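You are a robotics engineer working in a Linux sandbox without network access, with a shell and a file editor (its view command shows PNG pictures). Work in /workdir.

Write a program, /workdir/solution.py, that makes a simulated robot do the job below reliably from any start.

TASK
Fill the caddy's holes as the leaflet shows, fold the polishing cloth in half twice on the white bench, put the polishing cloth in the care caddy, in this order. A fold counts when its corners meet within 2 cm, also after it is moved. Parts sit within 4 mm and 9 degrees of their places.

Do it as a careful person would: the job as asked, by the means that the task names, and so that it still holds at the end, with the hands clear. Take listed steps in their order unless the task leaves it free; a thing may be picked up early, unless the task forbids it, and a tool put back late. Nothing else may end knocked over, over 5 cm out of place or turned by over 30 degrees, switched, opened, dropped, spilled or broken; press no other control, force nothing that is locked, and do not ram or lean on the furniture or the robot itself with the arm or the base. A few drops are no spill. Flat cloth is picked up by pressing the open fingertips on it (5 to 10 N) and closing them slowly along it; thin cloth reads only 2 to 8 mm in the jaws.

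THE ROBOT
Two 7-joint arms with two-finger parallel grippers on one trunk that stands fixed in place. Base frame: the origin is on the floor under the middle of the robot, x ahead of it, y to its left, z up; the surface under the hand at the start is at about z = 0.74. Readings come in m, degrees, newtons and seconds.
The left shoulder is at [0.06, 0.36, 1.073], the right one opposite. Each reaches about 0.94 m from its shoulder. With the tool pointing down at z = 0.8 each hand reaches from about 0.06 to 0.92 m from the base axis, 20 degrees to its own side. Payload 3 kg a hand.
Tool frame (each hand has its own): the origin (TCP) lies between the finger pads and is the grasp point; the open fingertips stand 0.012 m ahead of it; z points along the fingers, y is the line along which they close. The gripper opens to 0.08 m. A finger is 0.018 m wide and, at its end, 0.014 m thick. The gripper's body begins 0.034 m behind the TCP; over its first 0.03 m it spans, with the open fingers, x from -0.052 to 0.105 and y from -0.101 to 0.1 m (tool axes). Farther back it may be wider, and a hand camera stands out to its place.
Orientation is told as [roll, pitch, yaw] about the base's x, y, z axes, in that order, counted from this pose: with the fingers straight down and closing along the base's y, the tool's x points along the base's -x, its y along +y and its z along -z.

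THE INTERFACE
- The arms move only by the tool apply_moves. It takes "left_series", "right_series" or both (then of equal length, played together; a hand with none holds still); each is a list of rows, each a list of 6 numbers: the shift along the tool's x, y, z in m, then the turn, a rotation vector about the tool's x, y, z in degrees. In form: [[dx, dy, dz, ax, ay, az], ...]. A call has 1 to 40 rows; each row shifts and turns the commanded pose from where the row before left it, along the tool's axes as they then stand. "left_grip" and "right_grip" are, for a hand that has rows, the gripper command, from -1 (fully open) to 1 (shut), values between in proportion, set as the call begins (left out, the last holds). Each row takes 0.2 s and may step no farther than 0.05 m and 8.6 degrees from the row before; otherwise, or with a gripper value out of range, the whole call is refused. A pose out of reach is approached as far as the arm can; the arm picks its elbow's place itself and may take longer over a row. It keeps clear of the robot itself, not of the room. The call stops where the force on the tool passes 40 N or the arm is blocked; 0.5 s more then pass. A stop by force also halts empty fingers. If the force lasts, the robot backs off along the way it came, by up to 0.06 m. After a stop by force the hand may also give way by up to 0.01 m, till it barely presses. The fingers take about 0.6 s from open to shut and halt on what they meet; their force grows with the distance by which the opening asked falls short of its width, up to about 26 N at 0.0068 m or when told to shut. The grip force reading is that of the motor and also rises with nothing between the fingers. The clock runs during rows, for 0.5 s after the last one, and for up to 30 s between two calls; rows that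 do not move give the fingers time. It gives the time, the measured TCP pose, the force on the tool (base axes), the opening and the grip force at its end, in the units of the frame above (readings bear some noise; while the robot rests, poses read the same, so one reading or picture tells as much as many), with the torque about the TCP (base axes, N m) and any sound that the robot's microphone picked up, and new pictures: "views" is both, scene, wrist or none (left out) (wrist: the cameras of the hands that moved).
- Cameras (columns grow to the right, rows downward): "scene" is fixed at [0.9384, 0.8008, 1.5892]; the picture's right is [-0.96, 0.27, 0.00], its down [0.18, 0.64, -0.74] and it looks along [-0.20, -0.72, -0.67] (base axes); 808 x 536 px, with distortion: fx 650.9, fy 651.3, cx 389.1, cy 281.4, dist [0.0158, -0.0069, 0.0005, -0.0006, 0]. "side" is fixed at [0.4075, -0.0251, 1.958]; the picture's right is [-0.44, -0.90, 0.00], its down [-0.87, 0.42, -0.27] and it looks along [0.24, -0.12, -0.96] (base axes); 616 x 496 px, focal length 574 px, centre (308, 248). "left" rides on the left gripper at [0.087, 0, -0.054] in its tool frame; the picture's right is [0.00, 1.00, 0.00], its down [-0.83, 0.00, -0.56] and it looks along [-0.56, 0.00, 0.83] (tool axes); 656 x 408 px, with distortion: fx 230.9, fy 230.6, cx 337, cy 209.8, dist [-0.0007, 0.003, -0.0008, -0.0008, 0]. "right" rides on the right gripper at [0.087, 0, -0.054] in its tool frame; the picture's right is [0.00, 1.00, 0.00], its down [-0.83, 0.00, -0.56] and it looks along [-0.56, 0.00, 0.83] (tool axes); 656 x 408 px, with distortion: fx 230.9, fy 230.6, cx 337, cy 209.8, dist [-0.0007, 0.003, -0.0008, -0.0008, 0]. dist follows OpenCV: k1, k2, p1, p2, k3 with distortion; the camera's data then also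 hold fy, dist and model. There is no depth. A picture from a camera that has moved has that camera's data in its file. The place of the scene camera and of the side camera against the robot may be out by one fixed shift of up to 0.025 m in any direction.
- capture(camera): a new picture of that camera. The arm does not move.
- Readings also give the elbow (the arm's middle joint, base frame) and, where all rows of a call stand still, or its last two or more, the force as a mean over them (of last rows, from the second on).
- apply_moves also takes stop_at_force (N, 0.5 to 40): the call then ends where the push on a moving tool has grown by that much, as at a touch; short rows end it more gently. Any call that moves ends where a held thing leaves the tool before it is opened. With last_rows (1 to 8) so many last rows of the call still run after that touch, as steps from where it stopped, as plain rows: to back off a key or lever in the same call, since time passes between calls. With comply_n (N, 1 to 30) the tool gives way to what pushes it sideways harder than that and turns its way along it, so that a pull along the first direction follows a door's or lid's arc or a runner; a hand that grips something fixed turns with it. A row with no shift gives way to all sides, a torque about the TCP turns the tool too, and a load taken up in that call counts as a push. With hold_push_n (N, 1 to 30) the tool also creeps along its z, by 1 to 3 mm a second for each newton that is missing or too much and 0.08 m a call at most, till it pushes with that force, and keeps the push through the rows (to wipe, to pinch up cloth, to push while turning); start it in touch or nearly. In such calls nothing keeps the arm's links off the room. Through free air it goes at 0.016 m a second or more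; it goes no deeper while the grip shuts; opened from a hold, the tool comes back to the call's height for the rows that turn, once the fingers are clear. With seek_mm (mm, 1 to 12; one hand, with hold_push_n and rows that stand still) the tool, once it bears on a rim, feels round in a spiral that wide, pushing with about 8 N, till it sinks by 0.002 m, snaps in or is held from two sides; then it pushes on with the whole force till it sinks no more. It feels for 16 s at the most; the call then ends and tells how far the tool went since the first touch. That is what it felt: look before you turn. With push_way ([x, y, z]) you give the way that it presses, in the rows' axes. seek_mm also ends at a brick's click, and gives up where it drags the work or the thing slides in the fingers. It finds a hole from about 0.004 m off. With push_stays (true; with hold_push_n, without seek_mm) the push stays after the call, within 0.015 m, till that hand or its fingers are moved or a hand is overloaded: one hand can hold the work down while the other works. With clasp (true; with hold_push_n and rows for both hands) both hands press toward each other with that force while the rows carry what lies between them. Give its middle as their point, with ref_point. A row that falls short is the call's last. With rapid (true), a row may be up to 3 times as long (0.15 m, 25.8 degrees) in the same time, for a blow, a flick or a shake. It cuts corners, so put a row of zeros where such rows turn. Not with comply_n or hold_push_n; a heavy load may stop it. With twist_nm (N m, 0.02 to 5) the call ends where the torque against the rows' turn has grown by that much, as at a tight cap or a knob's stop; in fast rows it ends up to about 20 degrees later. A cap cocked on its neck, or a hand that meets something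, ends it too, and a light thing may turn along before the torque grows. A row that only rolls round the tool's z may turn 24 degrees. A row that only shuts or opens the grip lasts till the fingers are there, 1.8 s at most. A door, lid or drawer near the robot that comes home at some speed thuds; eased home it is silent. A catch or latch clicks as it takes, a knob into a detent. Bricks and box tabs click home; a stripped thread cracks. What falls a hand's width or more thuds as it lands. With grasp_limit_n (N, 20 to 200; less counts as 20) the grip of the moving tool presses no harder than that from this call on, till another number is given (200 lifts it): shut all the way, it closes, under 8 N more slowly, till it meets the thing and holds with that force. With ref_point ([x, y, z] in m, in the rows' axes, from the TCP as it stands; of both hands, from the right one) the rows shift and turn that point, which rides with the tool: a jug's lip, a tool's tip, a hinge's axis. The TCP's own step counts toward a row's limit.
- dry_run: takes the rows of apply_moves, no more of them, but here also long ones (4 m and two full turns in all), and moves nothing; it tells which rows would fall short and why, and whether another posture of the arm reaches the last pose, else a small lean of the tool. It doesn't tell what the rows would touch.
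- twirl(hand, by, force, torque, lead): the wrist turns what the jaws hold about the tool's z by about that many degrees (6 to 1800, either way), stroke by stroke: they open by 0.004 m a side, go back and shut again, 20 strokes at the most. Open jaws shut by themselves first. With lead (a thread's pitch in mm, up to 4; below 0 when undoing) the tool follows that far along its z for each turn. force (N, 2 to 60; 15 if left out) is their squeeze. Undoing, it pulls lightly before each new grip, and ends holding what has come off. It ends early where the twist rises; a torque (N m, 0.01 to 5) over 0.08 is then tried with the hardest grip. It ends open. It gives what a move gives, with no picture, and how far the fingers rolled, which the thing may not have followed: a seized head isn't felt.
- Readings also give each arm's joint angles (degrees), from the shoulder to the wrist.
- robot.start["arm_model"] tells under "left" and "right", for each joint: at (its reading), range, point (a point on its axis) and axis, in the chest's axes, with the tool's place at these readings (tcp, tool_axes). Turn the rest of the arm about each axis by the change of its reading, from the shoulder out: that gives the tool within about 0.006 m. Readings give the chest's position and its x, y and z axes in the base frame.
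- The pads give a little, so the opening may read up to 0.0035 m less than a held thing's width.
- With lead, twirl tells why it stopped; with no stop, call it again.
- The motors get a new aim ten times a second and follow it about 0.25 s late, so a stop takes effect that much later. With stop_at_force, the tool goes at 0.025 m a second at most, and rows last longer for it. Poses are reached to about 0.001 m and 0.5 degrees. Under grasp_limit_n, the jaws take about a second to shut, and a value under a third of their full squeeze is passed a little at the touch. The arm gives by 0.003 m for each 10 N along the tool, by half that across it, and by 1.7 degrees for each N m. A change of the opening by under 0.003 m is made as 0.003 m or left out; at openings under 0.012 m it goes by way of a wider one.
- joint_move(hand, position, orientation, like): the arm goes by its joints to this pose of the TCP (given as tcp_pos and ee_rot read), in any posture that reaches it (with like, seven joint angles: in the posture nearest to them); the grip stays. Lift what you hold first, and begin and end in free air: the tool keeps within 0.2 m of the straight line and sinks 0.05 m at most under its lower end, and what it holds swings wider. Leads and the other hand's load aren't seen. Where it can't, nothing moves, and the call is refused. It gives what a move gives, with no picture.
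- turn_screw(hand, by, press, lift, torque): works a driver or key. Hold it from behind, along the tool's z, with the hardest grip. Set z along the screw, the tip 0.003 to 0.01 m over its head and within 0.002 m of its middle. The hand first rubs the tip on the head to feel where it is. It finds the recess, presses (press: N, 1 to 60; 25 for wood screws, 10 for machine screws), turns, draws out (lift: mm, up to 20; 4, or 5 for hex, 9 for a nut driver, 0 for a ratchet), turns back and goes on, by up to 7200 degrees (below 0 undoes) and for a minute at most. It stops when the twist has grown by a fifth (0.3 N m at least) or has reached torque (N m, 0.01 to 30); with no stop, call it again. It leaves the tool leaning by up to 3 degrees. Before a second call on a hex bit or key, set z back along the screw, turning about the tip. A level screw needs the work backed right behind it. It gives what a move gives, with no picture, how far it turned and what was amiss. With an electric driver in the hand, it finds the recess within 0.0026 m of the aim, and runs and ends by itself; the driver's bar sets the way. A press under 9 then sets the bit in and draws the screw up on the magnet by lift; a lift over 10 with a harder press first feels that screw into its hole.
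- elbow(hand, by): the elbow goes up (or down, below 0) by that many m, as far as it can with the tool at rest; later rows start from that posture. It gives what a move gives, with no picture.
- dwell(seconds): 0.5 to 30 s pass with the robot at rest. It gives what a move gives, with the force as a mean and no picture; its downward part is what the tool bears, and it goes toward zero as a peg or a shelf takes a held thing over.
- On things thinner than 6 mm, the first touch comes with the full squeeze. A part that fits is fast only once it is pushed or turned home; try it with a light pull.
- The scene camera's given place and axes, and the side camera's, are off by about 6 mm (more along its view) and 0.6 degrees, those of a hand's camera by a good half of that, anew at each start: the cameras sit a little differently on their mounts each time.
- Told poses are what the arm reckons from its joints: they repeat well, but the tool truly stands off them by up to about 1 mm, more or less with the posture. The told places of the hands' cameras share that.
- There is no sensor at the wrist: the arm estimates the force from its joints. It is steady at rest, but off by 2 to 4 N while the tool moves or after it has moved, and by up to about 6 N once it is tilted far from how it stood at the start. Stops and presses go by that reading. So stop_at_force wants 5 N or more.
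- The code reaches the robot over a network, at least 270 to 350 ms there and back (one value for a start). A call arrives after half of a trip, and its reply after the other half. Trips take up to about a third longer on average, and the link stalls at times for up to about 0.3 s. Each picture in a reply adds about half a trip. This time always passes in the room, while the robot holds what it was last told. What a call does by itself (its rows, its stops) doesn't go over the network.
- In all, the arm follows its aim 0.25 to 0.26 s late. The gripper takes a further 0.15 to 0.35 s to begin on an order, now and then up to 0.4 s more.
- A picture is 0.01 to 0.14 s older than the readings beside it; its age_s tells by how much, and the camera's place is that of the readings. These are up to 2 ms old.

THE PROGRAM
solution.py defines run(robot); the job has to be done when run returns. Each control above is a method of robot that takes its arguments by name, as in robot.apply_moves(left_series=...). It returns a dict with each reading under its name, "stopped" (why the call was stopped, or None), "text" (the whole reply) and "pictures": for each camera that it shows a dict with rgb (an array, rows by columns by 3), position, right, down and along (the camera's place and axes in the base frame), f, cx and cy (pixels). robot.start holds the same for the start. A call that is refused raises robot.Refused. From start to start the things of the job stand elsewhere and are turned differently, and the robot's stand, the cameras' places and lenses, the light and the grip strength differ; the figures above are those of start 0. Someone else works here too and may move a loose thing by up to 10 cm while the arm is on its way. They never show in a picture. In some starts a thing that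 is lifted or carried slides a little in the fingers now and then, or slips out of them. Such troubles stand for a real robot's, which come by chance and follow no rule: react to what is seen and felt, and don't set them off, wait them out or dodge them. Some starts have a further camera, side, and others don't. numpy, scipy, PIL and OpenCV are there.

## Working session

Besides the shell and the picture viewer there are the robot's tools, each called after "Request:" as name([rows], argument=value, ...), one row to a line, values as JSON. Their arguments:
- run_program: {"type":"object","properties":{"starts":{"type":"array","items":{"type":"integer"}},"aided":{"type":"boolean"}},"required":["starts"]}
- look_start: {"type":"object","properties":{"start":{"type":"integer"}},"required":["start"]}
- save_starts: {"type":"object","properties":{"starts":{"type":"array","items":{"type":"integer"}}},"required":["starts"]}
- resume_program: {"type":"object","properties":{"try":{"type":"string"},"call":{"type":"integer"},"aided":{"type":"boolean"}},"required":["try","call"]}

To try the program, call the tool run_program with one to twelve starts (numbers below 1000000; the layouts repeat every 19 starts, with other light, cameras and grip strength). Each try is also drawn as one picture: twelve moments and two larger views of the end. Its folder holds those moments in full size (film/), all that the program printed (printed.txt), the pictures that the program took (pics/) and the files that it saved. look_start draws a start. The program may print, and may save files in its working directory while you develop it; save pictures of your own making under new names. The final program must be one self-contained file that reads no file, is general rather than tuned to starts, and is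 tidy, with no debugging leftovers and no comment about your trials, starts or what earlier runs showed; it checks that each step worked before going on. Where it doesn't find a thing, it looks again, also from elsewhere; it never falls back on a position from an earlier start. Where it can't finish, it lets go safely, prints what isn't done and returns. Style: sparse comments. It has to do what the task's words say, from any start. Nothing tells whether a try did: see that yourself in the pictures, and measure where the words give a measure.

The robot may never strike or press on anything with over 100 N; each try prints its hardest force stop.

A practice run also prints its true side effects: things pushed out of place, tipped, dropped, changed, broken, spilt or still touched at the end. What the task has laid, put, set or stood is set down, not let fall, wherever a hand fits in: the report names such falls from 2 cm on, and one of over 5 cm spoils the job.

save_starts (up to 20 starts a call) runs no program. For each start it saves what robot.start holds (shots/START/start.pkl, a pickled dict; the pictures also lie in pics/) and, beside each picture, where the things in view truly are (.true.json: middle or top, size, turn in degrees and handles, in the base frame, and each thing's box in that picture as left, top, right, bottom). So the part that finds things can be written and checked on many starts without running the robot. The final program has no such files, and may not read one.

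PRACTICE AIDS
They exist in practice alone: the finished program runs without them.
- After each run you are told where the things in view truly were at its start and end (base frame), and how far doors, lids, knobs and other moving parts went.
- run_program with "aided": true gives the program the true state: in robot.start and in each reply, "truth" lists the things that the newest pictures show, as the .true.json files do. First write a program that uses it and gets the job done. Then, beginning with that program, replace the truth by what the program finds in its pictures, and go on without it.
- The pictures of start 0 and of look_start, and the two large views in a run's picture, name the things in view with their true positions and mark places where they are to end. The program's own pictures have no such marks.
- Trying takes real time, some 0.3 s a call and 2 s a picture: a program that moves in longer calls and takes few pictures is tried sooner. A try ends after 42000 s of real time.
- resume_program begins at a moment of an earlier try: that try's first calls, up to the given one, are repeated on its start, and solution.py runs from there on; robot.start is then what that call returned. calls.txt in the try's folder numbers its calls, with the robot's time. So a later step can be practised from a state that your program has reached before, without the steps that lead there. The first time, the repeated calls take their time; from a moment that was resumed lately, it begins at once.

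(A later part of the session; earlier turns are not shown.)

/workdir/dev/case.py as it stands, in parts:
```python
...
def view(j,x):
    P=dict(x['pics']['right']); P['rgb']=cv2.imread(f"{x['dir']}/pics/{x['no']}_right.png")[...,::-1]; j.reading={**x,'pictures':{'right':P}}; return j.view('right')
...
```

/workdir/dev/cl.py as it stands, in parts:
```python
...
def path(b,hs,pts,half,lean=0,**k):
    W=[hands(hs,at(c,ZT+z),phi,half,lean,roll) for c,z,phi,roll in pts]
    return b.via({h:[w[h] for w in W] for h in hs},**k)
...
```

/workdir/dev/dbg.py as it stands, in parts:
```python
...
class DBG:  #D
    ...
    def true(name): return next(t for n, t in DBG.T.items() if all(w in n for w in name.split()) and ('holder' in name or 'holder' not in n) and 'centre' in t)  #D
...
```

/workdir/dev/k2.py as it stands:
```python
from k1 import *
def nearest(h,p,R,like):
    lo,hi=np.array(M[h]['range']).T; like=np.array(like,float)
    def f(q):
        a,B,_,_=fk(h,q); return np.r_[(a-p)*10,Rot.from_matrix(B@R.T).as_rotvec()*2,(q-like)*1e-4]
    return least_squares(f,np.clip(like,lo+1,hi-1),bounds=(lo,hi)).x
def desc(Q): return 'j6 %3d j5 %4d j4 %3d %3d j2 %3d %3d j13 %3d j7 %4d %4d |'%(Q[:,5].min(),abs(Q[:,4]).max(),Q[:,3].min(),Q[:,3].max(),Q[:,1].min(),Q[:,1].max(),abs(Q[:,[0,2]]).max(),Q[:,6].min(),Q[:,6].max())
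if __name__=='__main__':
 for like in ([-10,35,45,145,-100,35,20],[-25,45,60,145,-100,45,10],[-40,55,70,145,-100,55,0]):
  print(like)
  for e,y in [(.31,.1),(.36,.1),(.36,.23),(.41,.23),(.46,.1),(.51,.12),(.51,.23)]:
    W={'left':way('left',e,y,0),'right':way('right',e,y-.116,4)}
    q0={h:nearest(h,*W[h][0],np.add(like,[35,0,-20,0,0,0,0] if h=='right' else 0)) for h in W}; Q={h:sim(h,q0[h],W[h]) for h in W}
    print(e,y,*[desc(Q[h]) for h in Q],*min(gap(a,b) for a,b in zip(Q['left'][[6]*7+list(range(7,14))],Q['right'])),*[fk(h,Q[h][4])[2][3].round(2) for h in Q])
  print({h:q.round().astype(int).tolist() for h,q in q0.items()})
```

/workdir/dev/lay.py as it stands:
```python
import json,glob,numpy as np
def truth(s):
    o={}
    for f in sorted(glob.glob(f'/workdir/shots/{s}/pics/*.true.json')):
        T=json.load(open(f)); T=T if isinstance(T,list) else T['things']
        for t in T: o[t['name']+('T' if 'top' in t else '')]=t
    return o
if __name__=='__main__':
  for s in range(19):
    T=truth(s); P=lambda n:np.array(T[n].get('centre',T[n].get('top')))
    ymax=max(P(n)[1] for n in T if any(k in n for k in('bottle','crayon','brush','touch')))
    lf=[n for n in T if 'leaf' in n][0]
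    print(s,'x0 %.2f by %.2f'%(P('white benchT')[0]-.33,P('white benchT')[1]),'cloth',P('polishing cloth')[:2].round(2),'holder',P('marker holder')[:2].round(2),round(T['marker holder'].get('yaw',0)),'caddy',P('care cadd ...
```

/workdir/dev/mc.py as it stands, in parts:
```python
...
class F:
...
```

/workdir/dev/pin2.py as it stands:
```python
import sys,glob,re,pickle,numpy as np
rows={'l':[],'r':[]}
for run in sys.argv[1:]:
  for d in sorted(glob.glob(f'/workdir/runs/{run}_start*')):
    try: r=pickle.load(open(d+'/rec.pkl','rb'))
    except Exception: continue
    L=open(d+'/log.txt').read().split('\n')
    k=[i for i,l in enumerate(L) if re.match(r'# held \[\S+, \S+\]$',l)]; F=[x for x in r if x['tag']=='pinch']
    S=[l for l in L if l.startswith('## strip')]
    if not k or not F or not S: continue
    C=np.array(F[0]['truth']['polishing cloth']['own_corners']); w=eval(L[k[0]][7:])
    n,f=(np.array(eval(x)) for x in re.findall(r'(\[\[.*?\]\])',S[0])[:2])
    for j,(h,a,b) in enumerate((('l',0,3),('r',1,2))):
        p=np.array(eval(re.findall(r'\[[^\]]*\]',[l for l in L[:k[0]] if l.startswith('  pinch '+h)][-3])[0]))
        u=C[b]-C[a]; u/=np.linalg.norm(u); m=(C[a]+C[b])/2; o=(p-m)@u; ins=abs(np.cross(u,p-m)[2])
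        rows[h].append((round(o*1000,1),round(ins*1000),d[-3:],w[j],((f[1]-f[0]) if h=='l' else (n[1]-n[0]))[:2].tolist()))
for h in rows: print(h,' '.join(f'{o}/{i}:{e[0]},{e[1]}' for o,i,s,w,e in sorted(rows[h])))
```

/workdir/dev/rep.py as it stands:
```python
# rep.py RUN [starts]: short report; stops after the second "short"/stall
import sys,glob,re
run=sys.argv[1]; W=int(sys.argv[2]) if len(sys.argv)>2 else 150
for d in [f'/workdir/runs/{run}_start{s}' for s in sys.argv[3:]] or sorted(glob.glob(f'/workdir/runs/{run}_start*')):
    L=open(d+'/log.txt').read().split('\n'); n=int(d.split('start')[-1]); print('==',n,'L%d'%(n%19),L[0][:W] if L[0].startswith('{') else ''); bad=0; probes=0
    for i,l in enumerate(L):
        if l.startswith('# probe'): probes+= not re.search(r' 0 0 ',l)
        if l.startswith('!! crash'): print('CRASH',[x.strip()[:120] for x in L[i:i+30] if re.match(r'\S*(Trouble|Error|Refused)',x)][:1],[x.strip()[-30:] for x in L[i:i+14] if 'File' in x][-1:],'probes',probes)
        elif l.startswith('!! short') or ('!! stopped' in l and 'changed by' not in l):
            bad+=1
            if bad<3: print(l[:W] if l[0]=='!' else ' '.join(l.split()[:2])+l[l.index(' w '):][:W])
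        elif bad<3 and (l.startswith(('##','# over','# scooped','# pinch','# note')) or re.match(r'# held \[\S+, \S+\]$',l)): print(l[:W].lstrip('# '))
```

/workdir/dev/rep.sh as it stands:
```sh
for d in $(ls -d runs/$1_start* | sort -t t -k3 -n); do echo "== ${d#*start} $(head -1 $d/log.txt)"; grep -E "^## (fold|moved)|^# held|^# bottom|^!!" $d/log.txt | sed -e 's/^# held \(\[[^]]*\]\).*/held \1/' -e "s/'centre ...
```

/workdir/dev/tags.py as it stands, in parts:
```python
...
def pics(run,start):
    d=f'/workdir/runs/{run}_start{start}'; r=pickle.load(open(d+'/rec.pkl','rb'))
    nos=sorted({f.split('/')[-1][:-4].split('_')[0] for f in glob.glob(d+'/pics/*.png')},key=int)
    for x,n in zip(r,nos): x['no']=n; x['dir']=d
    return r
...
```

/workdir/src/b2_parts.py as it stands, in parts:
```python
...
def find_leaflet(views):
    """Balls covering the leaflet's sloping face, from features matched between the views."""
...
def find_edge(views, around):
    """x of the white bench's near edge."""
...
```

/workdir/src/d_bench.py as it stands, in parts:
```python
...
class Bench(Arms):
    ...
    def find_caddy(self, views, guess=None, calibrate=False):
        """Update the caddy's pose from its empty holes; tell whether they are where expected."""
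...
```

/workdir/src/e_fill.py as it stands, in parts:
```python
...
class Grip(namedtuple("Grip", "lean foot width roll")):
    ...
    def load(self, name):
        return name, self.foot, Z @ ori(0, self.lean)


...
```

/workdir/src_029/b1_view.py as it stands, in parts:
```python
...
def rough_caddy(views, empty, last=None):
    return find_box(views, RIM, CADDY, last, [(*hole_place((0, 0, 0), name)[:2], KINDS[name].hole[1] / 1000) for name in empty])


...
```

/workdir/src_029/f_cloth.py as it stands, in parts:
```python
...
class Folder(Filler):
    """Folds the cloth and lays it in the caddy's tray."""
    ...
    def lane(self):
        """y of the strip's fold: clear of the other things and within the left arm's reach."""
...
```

View /workdir/runs/030_start1342/film.png

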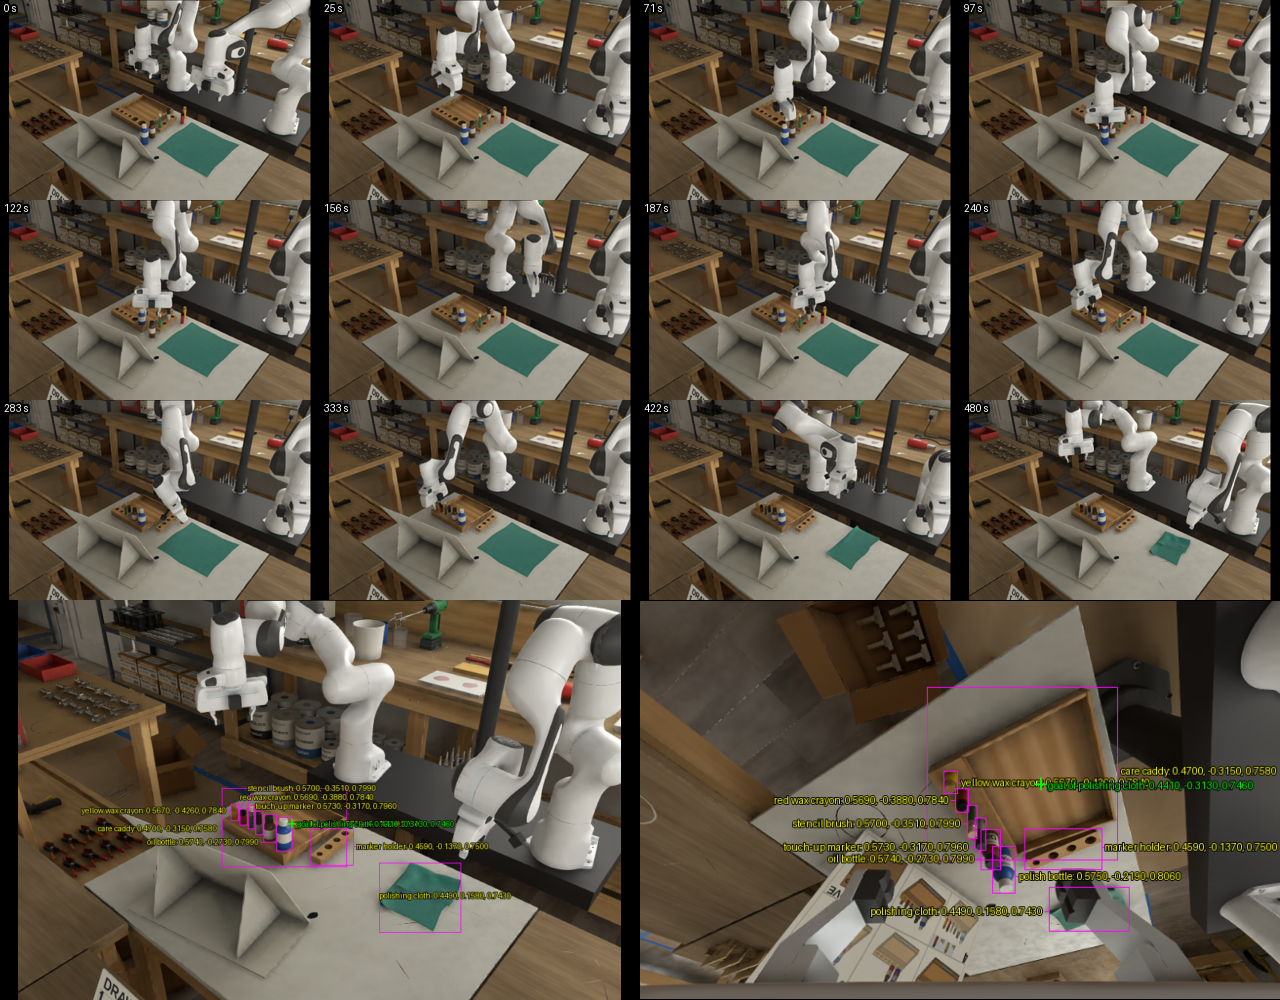

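```bash
cd /workdir && awk '/## flat/{f=1} f' runs/030_start1342/log.txt | grep -E '^  \S+( \S+)? l ' | cut -c1-170 | sed -e 's/F \[[^]]*\]//' | head -32; echo; for s in 1331 1340 1345 1336 1330 1346; do grep -E '^  (ready|to scoop|lift|arc) l' runs/030_start$s/log.txt | sed -e 's/F \[[^]]*\]//' | tail -4| cut -c1-140; echo; done; python - <<'E'
import pickle
s=pickle.load(open('/workdir/shots/0/start.pkl','rb'))
for j in s['arm_model']['left']['joints'] if isinstance(s['arm_model']['left'],dict) and 'joints' in s['arm_model']['left'] else [s['arm_model']['left']]: print(j)
E
```

```text
  ready l [0.4996, 0.3003, 1.0004] [0.2, 0.0, -89.8]  w 0.08 369.0 J [23, -13, -15, 144, -4, 48, -79]  
  ready l [0.4998, 0.3002, 0.9997] [0.0, 0.0, -89.9]  w 0.08 374.1 J [-88, 62, 106, 138, -60, 78, -39]  
  pinch l [0.5008, 0.2488, 0.9126] [0.1, -0.2, -91.2]  w 0.04 379.9 J [-76, 60, 92, 140, -69, 68, -31]  
  pinch l [0.5008, 0.241, 0.803] [0.0, 0.0, -91.2]  w 0.04 381.8 J [-66, 64, 74, 138, -82, 60, -25]  
  pinch l [0.5011, 0.2404, 0.754] [-0.1, 0.0, -91.1]  w 0.04 383.8 J [-62, 67, 66, 135, -89, 57, -23]  
  pinch l [0.5009, 0.2402, 0.7537] [0.0, 0.0, -91.2]  w 0.04 385.3 J [-62, 67, 66, 135, -89, 57, -23]  
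  pinch l [0.5008, 0.24, 0.7537] [0.0, 0.1, -91.2]  w 0.0265 387.7 J [-62, 67, 66, 135, -89, 57, -23]  
  pinch l [0.5008, 0.2397, 0.7536] [0.1, 0.1, -91.2]  w 0.0158 393.6 J [-62, 67, 66, 135, -89, 57, -23]  
  pinch l [0.5007, 0.2394, 0.7535] [0.0, 0.3, -91.2]  w 0.0022 400.1 J [-61, 66, 66, 135, -88, 57, -23]  
  hoist l [0.5004, 0.2405, 0.9101] [-0.1, -0.2, -91.3]  w 0.0022 402.1 J [-75, 59, 91, 140, -68, 67, -31]  
  hoist l [0.5748, 0.2739, 0.9129] [-0.1, -0.1, 179.6]  w 0.0022 406.2 J [-70, 70, 89, 126, -74, 78, -126]  
  lay l [0.5748, 0.1077, 0.7609] [-0.2, -0.2, -179.8]  w 0.0022 408.8 J [-40, 79, 71, 113, -87, 69, -109]  
  loose l [0.5759, 0.1087, 0.7618] [0.2, 0.1, -179.7]  w 0.0502 411.2 J [-40, 79, 71, 113, -87, 68, -109]  
  loose l [0.5762, 0.1079, 0.9021] [0.2, 0.1, -179.7]  w 0.0502 413.6 J [-45, 72, 86, 116, -75, 78, -111]  
  apart l [0.5168, 0.3874, 0.9825] [0.3, 0.1, -90.0]  w 0.0502 417.5 J [-96, 62, 102, 137, -63, 78, -49]  
  strip l [0.5164, 0.3874, 0.9834] [0.2, 0.1, -90.2]  w 0.0502 418.7 J [-96, 62, 102, 137, -63, 78, -49]  
  strip l [0.4998, 0.4798, 1.0598] [-0.2, 0.2, -59.8]  w 0.08 421.6 J [-110, 60, 111, 132, -54, 85, -34]  
  ready l [0.5003, 0.3, 0.9993] [0.1, 0.0, -89.8]  w 0.08 432.0 J [-89, 59, 106, 139, -58, 76, -40]  
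  ready l [0.5004, 0.2994, 0.9998] [0.1, 0.1, -89.8]  w 0.08 433.2 J [-88, 61, 106, 138, -60, 78, -39]  
  to scoop l [0.3096, 0.2274, 0.7495] [25.2, -4.6, -92.5]  w 0.08 439.3 J [-57, 40, 58, 167, -146, 42, 43]  
  scoop l [0.3352, 0.2267, 0.7716] [24.9, -4.6, -91.9]  w 0.08 442.2 J [-60, 36, 63, 165, -140, 36, 40]  
  scoop l [0.3271, 0.2268, 0.7684] [24.9, -4.6, -91.9]  w 0.062 443.7 J [-60, 36, 63, 166, -141, 37, 42]  
  scoop l [0.3181, 0.226, 0.7647] [25.3, -4.3, -92.5]  w 0.044 445.3 J [-59, 37, 62, 167, -143, 39, 42]  
  scoop l [0.3111, 0.2268, 0.7609] [25.0, -4.6, -92.0]  w 0.026 446.7 J [-59, 38, 61, 167, -144, 40, 43]  
  scoop l [0.3111, 0.2268, 0.761] [25.0, -4.6, -92.0]  w 0.013 449.1 J [-59, 38, 61, 167, -144, 40, 43]  
  scoop l [0.3111, 0.2268, 0.761] [25.0, -4.6, -92.0]  w 0.0022 451.5 J [-59, 38, 61, 167, -144, 40, 43]  
  scoop l [0.3111, 0.2268, 0.7611] [25.0, -4.6, -92.0]  w 0.0022 452.6 J [-59, 38, 61, 167, -144, 40, 43]  
  lift l [0.3733, 0.2268, 0.8858] [0.1, -5.0, -90.1]  w 0.0022 458.3 J [36, 11, -20, 136, -164, -33, 93]  
  arc l [0.3824, 0.227, 0.884] [0.3, -5.0, -90.2]  w 0.0022 459.8 J [36, 13, -20, 135, -163, -33, 92]  
  arc l [0.3824, 0.2269, 0.884] [0.3, -5.0, -90.2]  w 0.0022 460.9 J [36, 13, -20, 135, -163, -33, 92]  
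  loose l [0.3824, 0.2269, 0.884] [0.3, -5.0, -90.2]  w 0.0401 463.5 J [36, 13, -20, 135, -163, -33, 92]  
  loose l [0.3818, 0.2279, 0.8868] [0.6, -5.4, -90.2]  w 0.0401 464.6 J [36, 12, -20, 135, -163, -33, 91]  

  to scoop l [0.3607, 0.1139, 0.7475] [25.3, -4.4, -92.4]  w 0.08 555.0 J [-42, 57, 62, 153, -130, 56, 35]  
  lift l [0.4224, 0.1134, 0.8863] [0.5, -5.0, -89.9]  w 0.0022 571.7 J [-60, 56, 87, 145, -70, 56, -11]  
  arc l [0.5804, 0.1161, 0.765] [-0.2, -5.2, -90.1]  w 0.0022 575.9 J [-39, 69, 64, 115, -77, 54, -23]  
  arc l [0.5803, 0.116, 0.765] [-0.2, -5.2, -90.1]  w 0.0022 576.9 J [-39, 69, 64, 115, -77, 54, -23]  

  to scoop l [0.3604, 0.0912, 0.7487] [25.1, -4.4, -92.3]  w 0.0796 331.5 J [-36, 56, 62, 151, -127, 55, 37]  
  lift l [0.425, 0.0911, 0.885] [-0.1, -4.8, -90.1]  w 0.0021 347.8 J [-55, 56, 86, 142, -69, 56, -10]  
  arc l [0.5921, 0.0931, 0.7659] [0.0, -5.4, -90.2]  w 0.0021 352.0 J [-35, 70, 64, 111, -76, 54, -23]  
  arc l [0.5921, 0.093, 0.7659] [0.0, -5.4, -90.2]  w 0.0021 353.1 J [-35, 70, 64, 111, -76, 54, -24]  

  to scoop l [0.3615, 0.1816, 0.7484] [25.3, -5.0, -92.1]  w 0.0799 310.4 J [-61, 62, 62, 160, -138, 56, 25]  
  lift l [0.4246, 0.1824, 0.8866] [0.2, -5.0, -90.2]  w 0.0022 325.9 J [-74, 58, 90, 150, -71, 57, -19]  
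  arc l [0.592, 0.1831, 0.7653] [0.0, -4.9, -89.9]  w 0.0024 330.0 J [-48, 70, 65, 118, -79, 55, -29]  
  arc l [0.5925, 0.1829, 0.7652] [0.0, -4.9, -89.9]  w 0.0024 331.0 J [-48, 70, 65, 117, -79, 55, -29]  

  to scoop l [0.4105, 0.0802, 0.7476] [25.4, -4.6, -92.1]  w 0.0796 350.1 J [-35, 58, 61, 144, -125, 53, 31]  
  lift l [0.4732, 0.0808, 0.8854] [0.5, -5.2, -90.0]  w 0.002 365.6 J [-50, 58, 82, 134, -69, 58, -13]  
  arc l [0.6357, 0.0832, 0.7657] [-0.4, -5.2, -90.0]  w 0.0024 369.9 J [-30, 73, 63, 101, -73, 57, -28]  
  arc l [0.6356, 0.0829, 0.7657] [-0.5, -5.1, -90.0]  w 0.002 370.9 J [-30, 73, 63, 101, -73, 57, -28]  

  to scoop l [0.4589, 0.1275, 0.7478] [24.9, -4.4, -92.4]  w 0.08 338.6 J [-45, 61, 61, 142, -126, 50, 20]  
  lift l [0.5235, 0.127, 0.886] [0.1, -5.3, -90.3]  w 0.0022 355.2 J [-54, 59, 81, 130, -68, 60, -22]  
  arc l [0.6695, 0.1436, 0.765] [-0.4, -5.1, -89.7]  w 0.0022 359.4 J [-35, 74, 64, 99, -73, 59, -35]  
  arc l [0.6694, 0.1436, 0.765] [-0.4, -5.1, -89.7]  w 0.0022 360.6 J [-35, 74, 64, 99, -73, 59, -35]  

  to scoop l [0.5104, 0.23, 0.748] [25.3, -4.8, -92.2]  w 0.0799 357.6 J [-65, 68, 62, 141, -129, 46, 1]  
  lift l [0.498, 0.2309, 0.8864] [0.1, -5.0, -89.7]  w 0.0022 378.3 J [-74, 60, 86, 141, -70, 61, -29]  
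  arc l [0.678, 0.2314, 0.7647] [-0.1, -5.1, -90.2]  w 0.0022 382.8 J [-46, 75, 65, 102, -75, 60, -42]  
  arc l [0.6779, 0.2315, 0.7649] [-0.2, -5.1, -90.2]  w 0.0022 383.9 J [-46, 74, 65, 102, -75, 60, -42]  

{'at': [15.93, -11.5, 5.78, 129.47, 1.3, 62.0, 20.98], 'range': [[-164.0, 164.0], [-99.0, 99.0], [-164.0, 164.0], [6.0, 174.0], [-164.0, 164.0], [-33.0, 179.0], [-209.0, 119.0]], 'point': [[0.06, 0.36, 0.0], [0.06, 0.36, 0.0], [-0.0006, 0.3773, 0.3097], [0.0745, 0.3472, 0.326], [0.4265, 0.2102, 0.2184], [0.4265, 0.2102, 0.2184], [0.5086, 0.1787, 0.1114]], 'axis': [[0.0, 0.0, -1.0], [0.2745, 0.9616, 0.0], [0.1917, -0.0547, -0.9799], [0.3681, 0.9296, 0.0201], [-0.8242, 0.3162, 0.4699], [0.3582, 0.9336, 0.0], [0.0004, -0.0002, 1.0]], 'slides': [False, False, False, False, False, False, False], 'tcp': [0.5085, 0.1787, 0.0114], 'tool_axes': [[-1.0, 0.0001, 0.0004], [0.0001, 1.0, 0.0002], [-0.0004, 0.0002, -1.0]]}
```

```bash
cd /workdir && cat dev/fake2.py; python dev/pin2.py 030; python dev/pin2.py 027 026 025
```

```text
# cloth phase on a joint-level stand-in with made-up outlines: python dev/fake2.py STARTS
import sys,pickle,os,numpy as np,importlib.util
sys.path.insert(0,'/workdir/dev')
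from lay import truth
from k2 import step,nearest,fk,gap,caps
src=open('/workdir/dev/fake.py').read(); exec(src[src.index('from scipy'):src.index('os.makedirs')].replace('n=int(sys.argv[1])',''))
sp=importlib.util.spec_from_file_location('s','/workdir/solution.py'); m=importlib.util.module_from_spec(sp); sp.loader.exec_module(m)
class G(F):
    def __init__(s): F.__init__(s); s.q={h:np.array(s.start[h+'_joint angles']) for h in m.HANDS}; s.bad={}; s.g={}; s.low=(9,); s.wide=0; s.j4=(0,)
    def note(s,h):
        q=s.q[h]; cp=caps(h,q); s.low=min(s.low,*[(round(min(cp[k][0][2],cp[k][1][2])-cp[k][2],3),k,h,m.DBG.tag) for k in('up','fore')]); s.wide=max(s.wide,round(abs(cp['fore'][0][1]),2))
        s.j4=max(s.j4,(round(q[3]),h,m.DBG.tag))
        for k,b in (('j6',q[5]<12),('j5',abs(q[4])>155),('j4',q[3]>171 or q[3]<15),('j2',abs(q[1])>96),('j13',abs(q[[0,2]]).max()>155),('j7',not -200<q[6]<112)):
            if b: s.bad.setdefault(m.DBG.tag+' '+h[0],set()).add(k)
    def apply_moves(s,**k):
        for i in range(len(k.get('left_series') or k['right_series'])):
            r=F.apply_moves(s,**{a:(v[i:i+1] if 'series' in a else v) for a,v in k.items()}); r['clock']-=.8
            for h in m.HANDS:
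                if h+'_series' in k: s.q[h]=step(h,s.q[h],np.array(r[h+'_tcp_pos']),Rot.from_euler('xyz',r[h+'_ee_rot'],degrees=True).as_matrix()@R0,2); s.note(h); r[h+'_joint angles']=s.q[h]
            if i%3==0:
                g_=gap(s.q['left'],s.q['right'])
                if g_[0]<.03:
                    s.g[m.DBG.tag]=min(s.g.get(m.DBG.tag,(1,)),g_)
        if k.get('right_grip')==1 and len(k['right_series'])==3 and 'left_grip' not in k: r['right_grip_width']=.0036
        r['clock']+=.8; return r
    def joint_move(s,hand,position,orientation,like):
        s.q[hand]=nearest(hand,np.array(position),m.ori(orientation[2]),like); s.r[hand+'_joint angles']=s.q[hand]; return s.r
def poly(C): return np.vstack([np.linspace(a,b,200) for a,b in zip(C,np.roll(C,-1,0))])
def rect(x0,x1,y0,y1): return poly(np.array([[x0,y1,m.FLAT],[x0,y0,m.FLAT],[x1,y0,m.FLAT],[x1,y1,m.FLAT]]))
for n in map(int,sys.argv[1:]):
    os.makedirs(f'/tmp/f_start{n}',exist_ok=True); os.chdir(f'/tmp/f_start{n}'); open('log.txt','w'); T=truth(n%19); st={'shift':0}
    def survey(j):
        st['j']=j; j.edge=T['white benchT']['top'][0]-.35; c=T['care caddy']; j.caddy=np.r_[c['centre'][:2],c['yaw']+90]; h=T['marker holder']; j.holder=np.r_[h['centre'][:2],h['yaw']+90]
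        j.seated=list(m.KINDS); j.cloth=np.array(T['polishing cloth']['centre'])
    def outline(view,near,*a):
        j=st['j']; t=m.DBG.tag; e=j.edge; y=j.lane()
        if t=='flat': return poly(np.array(T['polishing cloth']['own_corners']))+st['shift'],.09
        if t=='strip': return rect(e-.021,e+.283,y,y+.15),.044
        if t=='lift': x=j.pose('left')[0][0]; return rect(x+.02,x+.185,y,y+.15),.02
        if t=='end': return rect(j.cloth[0]-.05,j.cloth[0]+.05,j.cloth[1]-.05,j.cloth[1]+.05),.022
        return rect(j.cloth[0]-.075,j.cloth[0]+.075,j.cloth[1]-.075,j.cloth[1]+.075),.022
    drag=m.Folder.drag
    def d2(j,p,yaw,to,turn=0):
        if m.DBG.tag=='flat': st['shift']=st['shift']+to-p
        drag(j,p,yaw,to,turn)
    m.Folder.survey=survey; m.outline=outline; m.unmoved=lambda *a:True; m.PARTS=False; m.Folder.drag=d2; m.View=lambda *a:None; m.Folder.renew=lambda *a:None; m.VAR=[{}]; m.rough_caddy=lambda v,e,l:l
    g=G(); m.run(g); m.Folder.drag=drag
    L=open('log.txt').read(); print(n,'lane %.3f'%st['j'].lane(),{k:' '.join(v) for k,v in g.bad.items()},{k:(float(v[0]),*v[1:]) for k,v in g.g.items()},g.low,g.j4,L[L.index('!! crash'):] if '!! crash' in L else L.split('\n')[-2])
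l 2.5/22:-9,-8 2.8/19:-12,-9 2.9/21:-9,-10 2.9/21:-10,-8 3.4/21:-8,-8 3.5/21:-10,-8 3.6/22:-10,-9 3.7/21:-11,-9 3.9/23:-10,-8 4.1/20:-11,-8 4.1/22:-11,-9 4.3/21:-11,-9
r -2.9/19:-5,-6 -2.7/20:-6,-9 -2.3/20:-5,-7 -2.0/20:-6,-8 -1.3/19:-6,-7 -1.3/20:-4,-7 -0.8/23:-5,-7 -0.7/19:-8,-11 -0.6/21:-7,-12 -0.4/18:-7,-10 0.4/19:-5,-7 0.6/20:-5,-7
l -4.3/21:-18,-1 -3.0/22:-24,12 -2.7/20:-15,-8 -2.6/21:-17,9 -2.6/24:-12,-40 -2.0/22:-25,11 -1.7/21:-5,-15 -1.7/21:-27,-35 -1.2/22:-11,-21 -1.1/22:-7,-9 0.2/21:-10,-9 0.4/22:-12,-7 2.5/22:-9,-7 3.7/20:-12,-8 3.7/21:-10,-9 3.7/21:-11,-9 4.6/22:-25,-5 5.3/20:-33,-3 5.3/22:-13,-7 5.5/21:-27,-5 5.9/20:-15,-7 6.1/21:-16,-9
r -5.2/20:-18,-2 -4.4/20:-25,-18 -4.3/20:-24,-18 -4.1/20:-17,-6 -3.4/20:-4,-8 -3.4/20:-6,-8 -3.4/21:-12,-7 -3.2/20:-4,-9 -2.9/17:-4,-4 -2.2/20:-8,-16 -2.2/20:-6,-6 -1.4/20:-6,-7 1.8/20:-6,-8 3.0/19:-6,-8 3.2/21:-6,-7 3.4/20:-25,-68 3.7/20:-10,-18 4.1/20:-10,-14 4.6/19:-17,-37 4.7/21:-23,-38 6.2/19:-13,-10 6.6/20:-14,-11
```

```bash
cd /workdir && cat > dev/lanes.py <<'E'
import sys,glob; sys.path.insert(0,'/workdir/dev')
from case import *
m.L=lambda *a:None
seen=set()
for d in sorted(glob.glob('/workdir/runs/0[23][0789]_start*'))[::-1]:
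    run,s=d.split('/')[-1].split('_start'); n=int(s)
    if (n%19,run>'029') in seen or run=='020': continue
    try: r=pics(run,s)
    except Exception: continue
    seen.add((n%19,run>'029'))
    j=m.Folder(F(n)); V=[view(j,x) for x in r[:6]]; j.find_caddy(V,m.rough_caddy(V,m.KINDS),True); j.leaflet=m.find_leaflet(V); j.edge=m.find_edge(V,0.)
    m.DBG.T=r[0]['truth']; h=m.DBG.true('marker holder'); j.holder=np.r_[h['centre'][:2],h['yaw']+90]; j.seated=list(m.KINDS)
    lf=j.leaflet; low=lf[lf[:,2]<.745]
    pickle.dump((j.caddy,j.holder,j.leaflet,j.edge),open(f'/tmp/lane_{n%19}_{run}.pkl','wb'))
    y=j.lane(); print('L%d'%(n%19),run,'edge %.3f lane %.3f'%(j.edge,y),'leaflet foot',low[[0,-1],:2].round(2).tolist(),'shoulder dist %.3f'%np.hypot(j.edge-.06,.36-y-.136))
E
python dev/lanes.py | sort -V
```

```text
L0 029 edge 0.460 lane -0.001 leaflet foot [[0.92, -0.3], [0.9, 0.24]] shoulder dist 0.459
L0 030 edge 0.460 lane -0.001 leaflet foot [[0.93, -0.32], [0.89, 0.24]] shoulder dist 0.459
L1 029 edge 0.361 lane -0.018 leaflet foot [[0.81, -0.28], [0.85, 0.24]] shoulder dist 0.386
L1 030 edge 0.361 lane -0.018 leaflet foot [[0.81, -0.29], [0.84, 0.24]] shoulder dist 0.386
L2 029 edge 0.362 lane 0.005 leaflet foot [[0.77, -0.23], [0.82, 0.3]] shoulder dist 0.373
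L3 029 edge 0.412 lane 0.019 leaflet foot [[0.84, -0.26], [0.86, 0.26]] shoulder dist 0.407
L3 030 edge 0.410 lane 0.019 leaflet foot [[0.84, -0.29], [0.86, 0.25]] shoulder dist 0.405
L4 029 edge 0.461 lane -0.040 leaflet foot [[0.95, -0.32], [0.86, 0.22]] shoulder dist 0.480
L5 029 edge 0.461 lane 0.014 leaflet foot [[0.89, -0.31], [0.89, 0.19]] shoulder dist 0.452
L5 030 edge 0.460 lane 0.014 leaflet foot [[0.88, -0.31], [0.89, 0.19]] shoulder dist 0.452
L6 028 edge 0.412 lane -0.050 leaflet foot [[0.84, -0.33], [0.88, 0.15]] shoulder dist 0.446
L6 030 edge 0.410 lane -0.050 leaflet foot [[0.85, -0.34], [0.88, 0.15]] shoulder dist 0.445
L7 029 edge 0.459 lane -0.040 leaflet foot [[0.94, -0.33], [0.93, 0.24]] shoulder dist 0.478
L8 028 edge 0.412 lane 0.093 leaflet foot [[0.8, -0.21], [0.89, 0.36]] shoulder dist 0.376
L8 030 edge 0.411 lane 0.093 leaflet foot [[0.81, -0.2], [0.89, 0.34]] shoulder dist 0.374
L9 027 edge 0.410 lane -0.033 leaflet foot [[0.84, -0.33], [0.87, 0.16]] shoulder dist 0.434
L10 029 edge 0.362 lane -0.038 leaflet foot [[0.82, -0.4], [0.84, 0.09]] shoulder dist 0.400
L10 030 edge 0.362 lane -0.038 leaflet foot [[0.82, -0.4], [0.84, 0.08]] shoulder dist 0.400
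L11 027 edge 0.362 lane -0.005 leaflet foot [[0.81, -0.32], [0.81, 0.17]] shoulder dist 0.379
L12 028 edge 0.313 lane -0.050 leaflet foot [[0.8, -0.43], [0.71, 0.05]] shoulder dist 0.373
L12 030 edge 0.311 lane -0.050 leaflet foot [[0.8, -0.43], [0.71, 0.06]] shoulder dist 0.371
L13 029 edge 0.459 lane 0.034 leaflet foot [[0.94, -0.3], [0.88, 0.23]] shoulder dist 0.442
L13 030 edge 0.460 lane 0.034 leaflet foot [[0.94, -0.31], [0.89, 0.24]] shoulder dist 0.443
L14 029 edge 0.461 lane 0.010 leaflet foot [[0.86, -0.26], [0.91, 0.29]] shoulder dist 0.454
L15 029 edge 0.363 lane 0.055 leaflet foot [[0.79, -0.26], [0.79, 0.28]] shoulder dist 0.347
L15 030 edge 0.362 lane 0.055 leaflet foot [[0.79, -0.27], [0.79, 0.27]] shoulder dist 0.346
L16 029 edge 0.510 lane 0.104 leaflet foot [[0.91, -0.27], [0.98, 0.39]] shoulder dist 0.465
L16 030 edge 0.510 lane 0.104 leaflet foot [[0.92, -0.13], [0.97, 0.38]] shoulder dist 0.466
L18 027 edge 0.510 lane 0.055 leaflet foot [[0.98, -0.39], [0.94, 0.21]] shoulder dist 0.481
L18 030 edge 0.510 lane 0.055 leaflet foot [[0.99, -0.36], [0.95, 0.16]] shoulder dist 0.481
```

```bash
cd /workdir && grep -E '^#' runs/030_start1342/log.txt | cut -c1-150 | tail -32; grep -h '# place' runs/030_*/log.txt | cut -c1-100
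```

```text
# hover brush ([-0.7, -1.1, 0.1], 0) 1.0 0.57
# spot [-75.0, 30.0, 60.0] 2
# held (1.0, np.float64(0.0), 0, 0.34, 0.32) brush ([0.5, 0.2, -0.6], 0) 1.0 0
# hole brush [-0.1, 0.5]
# probe 0 0 0.8
# seated 272 brush ([0.9, -0.0, 0.1], 0) 1.0 0
# plan red crayon right 32 roll 0 54.5 0.049 0.044 [ 0.5695 -0.388   0.748 ]
# hover red crayon ([-1.0, -0.5, 0.0], 0) 1.0 0.6
# spot [-45.0, 15.0, 60.0] 2
# held (0.0, np.float64(0.0), 0, 0.61, 0.61) red crayon ([0.5, -0.2, 0.0], 0) 1.0 0
# hole red crayon [-0.8, 0.7]
# probe 0 0 -0.3
# seated 304 red crayon ([0.0, 0.2, 0.0], 0) 1.0 0
# plan yellow crayon right 12 roll 0 52.8 0.049 0.044 [ 0.5675 -0.4258  0.748 ]
# hover yellow crayon ([0.3, -1.1, 0.0], 0) 1.0 0.58
# spot [-45.0, 45.0, 60.0] 2
# held (0.0, np.float64(0.0), 0, 0.26, 0.26) yellow crayon ([-0.3, 0.1, -0.3], 1) 1.0 0
# hole yellow crayon [-0.9, 0.0]
# probe 0 0 -0.2
# seated 335 yellow crayon ([0.5, -0.5, 0.0], 0) 1.0 0
# place filled caddy ([-0.4, 0.5], np.float64(-0.3)) 0.77
# place filled holder ([-9.0, 6.0], np.float64(-14.6)) 0.49
## flat [[-2,2],[0,1],[-1,1],[1,1]]
# held [2.2, 1.8]
## strip near [[3,1,-1],[-2,-6,-6]] far [[1,0,-1],[-11,-9,-1]] over [13,18] seen [[-12,-150],[300,-150],[305,3]] 242
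# over [18.0, 19.0] skew 0.3 edge err 0.8
# scooped [2.2, 2.2]
## scooped [[294,17,-1],[6,12,21],[6,6,21],[283,9,-1]] 0.772 0.51 D 289
## lifted 0.000 [[0,1,-1],[-191,-7,146],[-191,-13,146],[-3,-14,-1]] 0.898 0.34 D 241
## landed [[0,1,-1],[-182,-7,144],[-182,-13,144],[-3,-14,-1]] 0.896 0.32 D 233
## square [[2,15,0],[-99,2,1],[-110,1,2],[0,0,0]] 0.755 0.35 D 113
## clock 479.9
# place filled caddy ([1.1, -1.1], np.float64(1.0)) 0.9
# place filled holder ([0.0, -0.6], np.float64(0.0)) 0.85
# place filled caddy ([0.1, 0.0], np.float64(0.2)) 0.88
# place filled holder ([-1.9, -0.9], np.float64(-0.4)) 0.93
# place filled caddy ([0.5, 0.8], np.float64(0.6)) 0.78
# place filled holder ([-0.3, -0.2], np.float64(-0.2)) 0.92
# place filled caddy ([-0.2, 1.9], np.float64(-0.0)) 0.81
# place filled holder ([-0.3, -0.2], np.float64(0.1)) 0.89
# place filled caddy ([0.6, -0.1], np.float64(-0.3)) 0.88
# place filled holder ([-0.3, 0.4], np.float64(0.3)) 0.89
# place filled caddy ([0.6, 0.5], np.float64(0.1)) 0.84
# place filled holder ([0.0, -0.6], np.float64(-0.1)) 0.86
# place filled caddy ([0.8, 0.3], np.float64(0.6)) 0.86
# place filled holder ([1.5, -0.1], np.float64(0.1)) 0.89
# place filled caddy ([-0.4, 0.5], np.float64(-0.3)) 0.77
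# place filled holder ([-9.0, 6.0], np.float64(-14.6)) 0.49
# place filled caddy ([0.5, 0.3], np.float64(0.6)) 0.87
# place filled holder ([-0.8, -0.3], np.float64(0.3)) 0.96
# place filled caddy ([-1.4, 0.4], np.float64(0.2)) 0.85
# place filled holder ([-0.2, -0.7], np.float64(-0.4)) 0.88
# place filled caddy ([-0.7, -2.4], np.float64(-0.9)) 0.92
# place filled holder ([-0.7, -0.7], np.float64(-0.6)) 0.88
# place filled caddy ([0.7, -0.2], np.float64(0.3)) 0.89
# place filled holder ([-0.2, -0.6], np.float64(-0.0)) 0.91
```

```bash
cd /workdir && python - <<'E'
import sys; sys.path.insert(0,'/workdir/dev')
from case import *
m.L=lambda *a:None
r=pics('030','1342'); j=m.Folder(F(1342)); V=[view(j,x) for x in r[:6]]; j.leaflet=m.find_leaflet(V); print(m.DBG.leaf)
j.find_caddy(V,m.rough_caddy(V,m.KINDS),True); j.edge=m.find_edge(V,0.); m.DBG.T=r[0]['truth']; h=m.DBG.true('marker holder'); j.holder=np.r_[h['centre'][:2],h['yaw']+90]; j.seated=list(m.KINDS)
print(j.lane(), j.leaflet[j.leaflet[:,2]<.745][[0,-1]])
m.find_leaflet(V); print(m.DBG.leaf)
for x in r:
    if 'care kit leaflet' in x['truth']: print(x['truth']['care kit leaflet']); break
E
```

```text
(159, 515, np.float64(14.999999999999998), array([ 0.7458, -0.1894,  0.    ]), np.float64(0.36544742244106065), np.float64(0.6289004823762785))
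0.09838093904372959 [[ 0.8098 -0.4282  0.74    0.004 ]
 [ 0.6818  0.0495  0.74    0.004 ]]
(494, 632, np.float64(10.0), array([ 0.7547, -0.1852,  0.    ]), np.float64(0.3640638686458546), np.float64(0.5990431703792966))
{'name': 'care kit leaflet', 'centre': [0.86, -0.177, 0.873], 'size': [0.42, 0.193, 0.265], 'yaw': -80.0, 'tilt': 0, 'foot_top_z': [0.74, 1.005]}
```

```bash
cd /workdir && for s in 1330 1331 1333 1335 1336 1338 1340 1343 1345 1346 1348; do echo "= $s"; python dev/rep.py 030 130 $s | grep -E '^(over|scooped|lifted|landed|square|edge|hung)' | sed -e 's/ 0\.[0-9]* 0\.[0-9]* D/ D/' | awk '{printf "%s | ", $0} /^(lifted|square)/{printf "\n   "} END{print ""}'; done
```

```text
= 1330
over [20.0, 20.0] skew -0.0 edge err 0.4 | scooped [2.2, 2.2] | scooped [[282,25,-1],[5,17,22],[3,5,25],[284,8,-1]] D 282 | lifted 0.000 [[2,2,-1],[-172,-16,147],[-172,-28,151],[5,-15,-1]] D 234 | 
   landed [[9,0,2],[-26,1,27],[-26,-12,31],[11,-17,-1]] D 50 | square [[-2,17,0],[-10,20,2],[-9,6,2],[0,0,0]] D 22 | 
   edge 25.6 skew 1.4 [[-22,46,-4],[-26,38,-1],[-11,38,0],[-5,47,-2]] D 23 | edge 19.9 skew 0.9 [[-16,47,-3],[-20,39,0],[-6,39,1],[1,48,-1]] D 23 | scooped [2.6] | edge 21.1 skew 1.2 [[-16,47,-2],[-21,40,0],[-5,40,1],[1,48,-1]] D 23 | scooped [2.6] | edge 21.1 skew -3.6 [[-15,46,-2],[-21,39,0],[-5,39,1],[0,46,-1]] D 22 | edge 25.9 skew -0.8 [[-20,49,-3],[-26,43,-1],[-10,42,1],[-5,49,-2]] D 22 | scooped [2.6] | edge 22.0 skew -3.7 [[-14,46,-2],[-20,38,0],[-4,38,2],[0,44,-1]] D 21 | scooped [2.6] | scooped4 [[1,46,11],[-3,36,20],[9,37,10],[8,44,-4]] D 28 | hung [[-6,-2,302],[-7,-11,314],[0,-13,300],[0,0,93]] 1.058 0.09 D 221 | 
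= 1331
over [19.0, 21.0] skew -0.2 edge err 0.5 | scooped [2.2, 2.2] | scooped [[289,19,-1],[5,13,24],[4,6,23],[286,6,-1]] D 286 | lifted 0.000 [[2,2,-1],[-183,-8,149],[-183,-15,149],[1,-13,-1]] D 239 | 
   landed [[4,0,-1],[-25,-6,28],[-25,-13,28],[2,-14,-1]] D 43 | square [[1,15,0],[3,8,2],[-3,6,3],[0,0,0]] D 15 | 
   edge 19.5 skew 1.0 [[-24,47,-4],[-18,49,-1],[-16,43,1],[-10,46,-2]] D 14 | scooped [3.4] | scooped4 [[-3,46,22],[-1,48,19],[6,43,22],[1,42,4]] D 19 | hung [[-9,17,315],[-13,20,309],[-7,28,309],[0,0,298]] 1.056 0.09 D 31 | 
= 1333
over [18.0, 21.0] skew 0.1 edge err 0.0 | scooped [2.3, 2.0] | scooped [[294,19,-1],[7,12,22],[6,5,22],[286,10,-1]] D 289 | lifted 0.000 [[2,3,-1],[-186,-14,147],[-186,-20,147],[1,-12,-1]] D 240 | 
   landed [[5,2,-1],[-23,-4,28],[-23,-11,28],[3,-13,-1]] D 42 | square [[2,15,0],[1,12,1],[-5,9,2],[0,0,0]] D 15 | 
   edge 20.9 skew -0.3 [[-23,49,-6],[-21,48,-4],[-18,42,-1],[-9,48,-3]] D 14 | scooped [3.1] | scooped4 [[-7,48,12],[2,47,24],[6,42,26],[0,48,-5]] D 32 | hung [[0,-51,304],[-6,-63,311],[-13,-71,311],[0,0,95]] 1.054 0.11 D 228 | 
= 1335
over [19.0, 20.0] skew 0.2 edge err -0.1 | scooped [2.3, 2.3] | scooped [[294,21,-1],[5,14,23],[5,5,23],[287,9,-1]] D 290 | lifted 0.000 [[3,3,-1],[-186,-7,146],[-187,-16,147],[-1,-10,-1]] D 242 | 
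   landed [[5,2,-1],[-24,-2,28],[-24,-11,28],[1,-11,-1]] D 43 | square [[5,13,0],[3,9,1],[-2,4,3],[0,0,0]] D 14 | 
   edge 20.1 skew -0.0 [[-23,49,-6],[-21,47,-3],[-16,42,-1],[-11,45,-3]] D 13 | scooped [3.6] | scooped4 [[-2,50,22],[-1,46,24],[3,41,25],[0,42,7]] D 18 | hung [[-7,12,314],[-4,22,312],[0,23,312],[0,0,298]] 1.055 0.09 D 27 | 
= 1336
over [19.0, 18.0] skew 0.2 edge err 0.3 | scooped [2.4, 2.0] | scooped [[291,20,-1],[6,10,24],[5,3,23],[285,7,-1]] D 288 | lifted 0.000 [[1,1,-1],[-187,-9,147],[-187,-17,147],[-1,-13,-1]] D 240 | 
   landed [[2,0,-1],[-24,-7,27],[-25,-14,27],[-1,-13,-1]] D 41 | square [[3,15,0],[5,8,2],[0,3,3],[0,0,0]] D 15 | 
   edge 18.5 skew 1.6 [[-23,46,-3],[-16,47,0],[-12,42,1],[-9,44,-2]] D 14 | scooped [3.2] | scooped4 [[-3,46,20],[0,46,18],[5,43,19],[1,41,5]] D 16 | hung [[2,6,315],[11,8,312],[14,3,310],[0,0,300]] 1.056 0.09 D 18 | 
= 1338
over [16.0, 18.0] skew 0.1 edge err 1.4 | scooped [2.2, 2.2] | scooped [[296,18,-1],[7,13,20],[6,7,20],[287,9,-1]] D 291 | lifted 0.000 [[1,2,-1],[-193,0,145],[-194,-6,145],[-6,-7,-1]] D 244 | 
   landed [[-1,3,-1],[-21,-3,23],[-22,-10,23],[-8,-6,-1]] D 34 | square [[7,9,1],[8,4,2],[6,0,3],[0,0,0]] D 11 | 
   edge 18.8 skew 2.0 [[-25,48,-4],[-20,49,0],[-17,47,1],[-15,41,-5]] D 12 | scooped [3.3] | scooped4 [[-4,48,20],[-2,49,17],[6,47,22],[-2,39,7]] D 19 | hung [[-8,5,314],[-10,13,307],[-5,19,308],[0,0,302]] 1.055 0.09 D 21 | 
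= 1340
over [18.0, 18.0] skew -0.1 edge err 2.3 | scooped [2.2, 2.1] | scooped [[294,16,-1],[6,12,22],[5,0,22],[284,7,-1]] D 290 | lifted 0.000 [[1,1,-1],[-190,-8,145],[-190,-19,146],[-6,-10,-1]] D 242 | 
   landed [[0,2,0],[-23,-6,26],[-23,-17,27],[-6,-10,-1]] D 40 | square [[6,12,1],[16,5,0],[10,-5,2],[0,0,0]] D 17 | 
   edge 22.5 skew -0.8 [[-28,41,-7],[-22,50,-3],[-13,45,0],[-17,34,-6]] D 17 | scooped [3.6] | scooped4 [[-1,40,29],[-1,51,24],[8,47,20],[2,32,14]] D 22 | hung [[8,-1,318],[19,-6,312],[14,-10,305],[0,0,304]] 1.059 0.1 D 21 | 
= 1343
over [17.0, 19.0] skew 0.2 edge err 0.1 | scooped [2.4, 2.1] | scooped [[295,15,-1],[5,12,20],[5,6,20],[287,7,-1]] D 291 | lifted 0.000 [[3,2,-1],[-192,-2,146],[-192,-8,147],[-4,-7,-1]] D 245 | 
   landed [[-1,2,0],[-22,-4,25],[-23,-11,25],[-7,-6,-1]] D 36 | square [[7,9,1],[6,4,2],[4,-1,3],[0,0,0]] D 11 | 
   edge 17.6 skew 0.3 [[-22,51,-4],[-17,50,0],[-14,46,1],[-13,44,-4]] D 11 | edge 19.4 skew -0.8 [[-23,50,-6],[-19,49,-1],[-16,45,0],[-14,43,-7]] D 11 | scooped [3.5] | scooped4 [[-3,50,21],[3,49,21],[6,46,22],[-2,40,6]] D 19 | hung [[-12,8,311],[-8,15,309],[-5,16,309],[0,0,302]] 1.054 0.09 D 18 | 
= 1345
over [16.0, 19.0] skew 0.2 edge err 2.0 | scooped [2.4, 2.2] | scooped [[295,16,-1],[7,12,22],[6,6,22],[286,7,-1]] D 290 | lifted 0.000 [[3,2,-1],[-188,-5,147],[-189,-12,148],[-1,-12,-1]] D 243 | 
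   landed [[3,0,-1],[-20,-5,25],[-21,-11,26],[-1,-13,-1]] D 38 | square [[5,13,0],[5,8,2],[2,5,3],[0,0,0]] D 14 | 
   edge 19.4 skew 0.6 [[-24,50,-4],[-20,50,-1],[-16,47,1],[-11,46,-2]] D 14 | scooped [3.5] | scooped4 [[-9,47,20],[-3,48,19],[4,46,22],[0,43,4]] D 19 | hung [[-4,-5,313],[-4,17,312],[-3,21,309],[0,0,297]] 1.054 0.1 D 26 | 
= 1346
over [16.0, 14.0] skew -0.2 edge err 0.1 | scooped [2.4, 2.2] | scooped [[295,17,-1],[6,13,21],[6,7,20],[288,10,-1]] D 290 | lifted 0.075 [[3,2,-1],[-201,-5,146],[-201,-11,146],[-5,-6,-1]] D 252 | 
   landed [[2,2,-1],[-21,-4,24],[-21,-10,25],[-5,-5,-1]] D 37 | square [[8,7,1],[5,3,2],[2,0,3],[0,0,0]] D 11 | 
   edge 20.4 skew 2.5 [[-26,51,-6],[-22,48,-2],[-20,45,-1],[-18,43,-8]] D 11 | scooped [3.3] | scooped4 [[-3,51,24],[7,48,27],[8,44,28],[-3,40,10]] D 21 | hung [[9,-11,314],[4,-14,314],[2,-16,314],[0,0,304]] 1.055 0.09 D 19 | 
= 1348
over [18.0, 14.0] skew -0.0 edge err 0.1 | scooped [2.4, 2.1] | scooped [[296,16,-1],[6,12,20],[6,5,20],[287,8,-1]] D 291 | lifted 0.045 [[2,1,-1],[-201,-2,145],[-201,-10,145],[-6,-8,-1]] D 250 | 
   landed [[1,1,-1],[-23,-3,25],[-23,-11,25],[-6,-8,-1]] D 37 | square [[8,9,1],[6,3,2],[3,0,3],[0,0,0]] D 12 | 
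   edge 16.8 skew 1.3 [[-23,50,-3],[-17,48,0],[-14,45,1],[-13,42,-3]] D 13 | edge 20.7 skew 1.1 [[-27,51,-8],[-22,50,-3],[-21,46,-2],[-17,44,-8]] D 12 | scooped [3.2] | scooped4 [[-4,50,23],[5,50,28],[9,46,30],[-4,40,11]] D 24 | hung [[3,9,314],[13,8,313],[18,3,314],[0,0,304]] 1.056 0.1 D 21 | 
```

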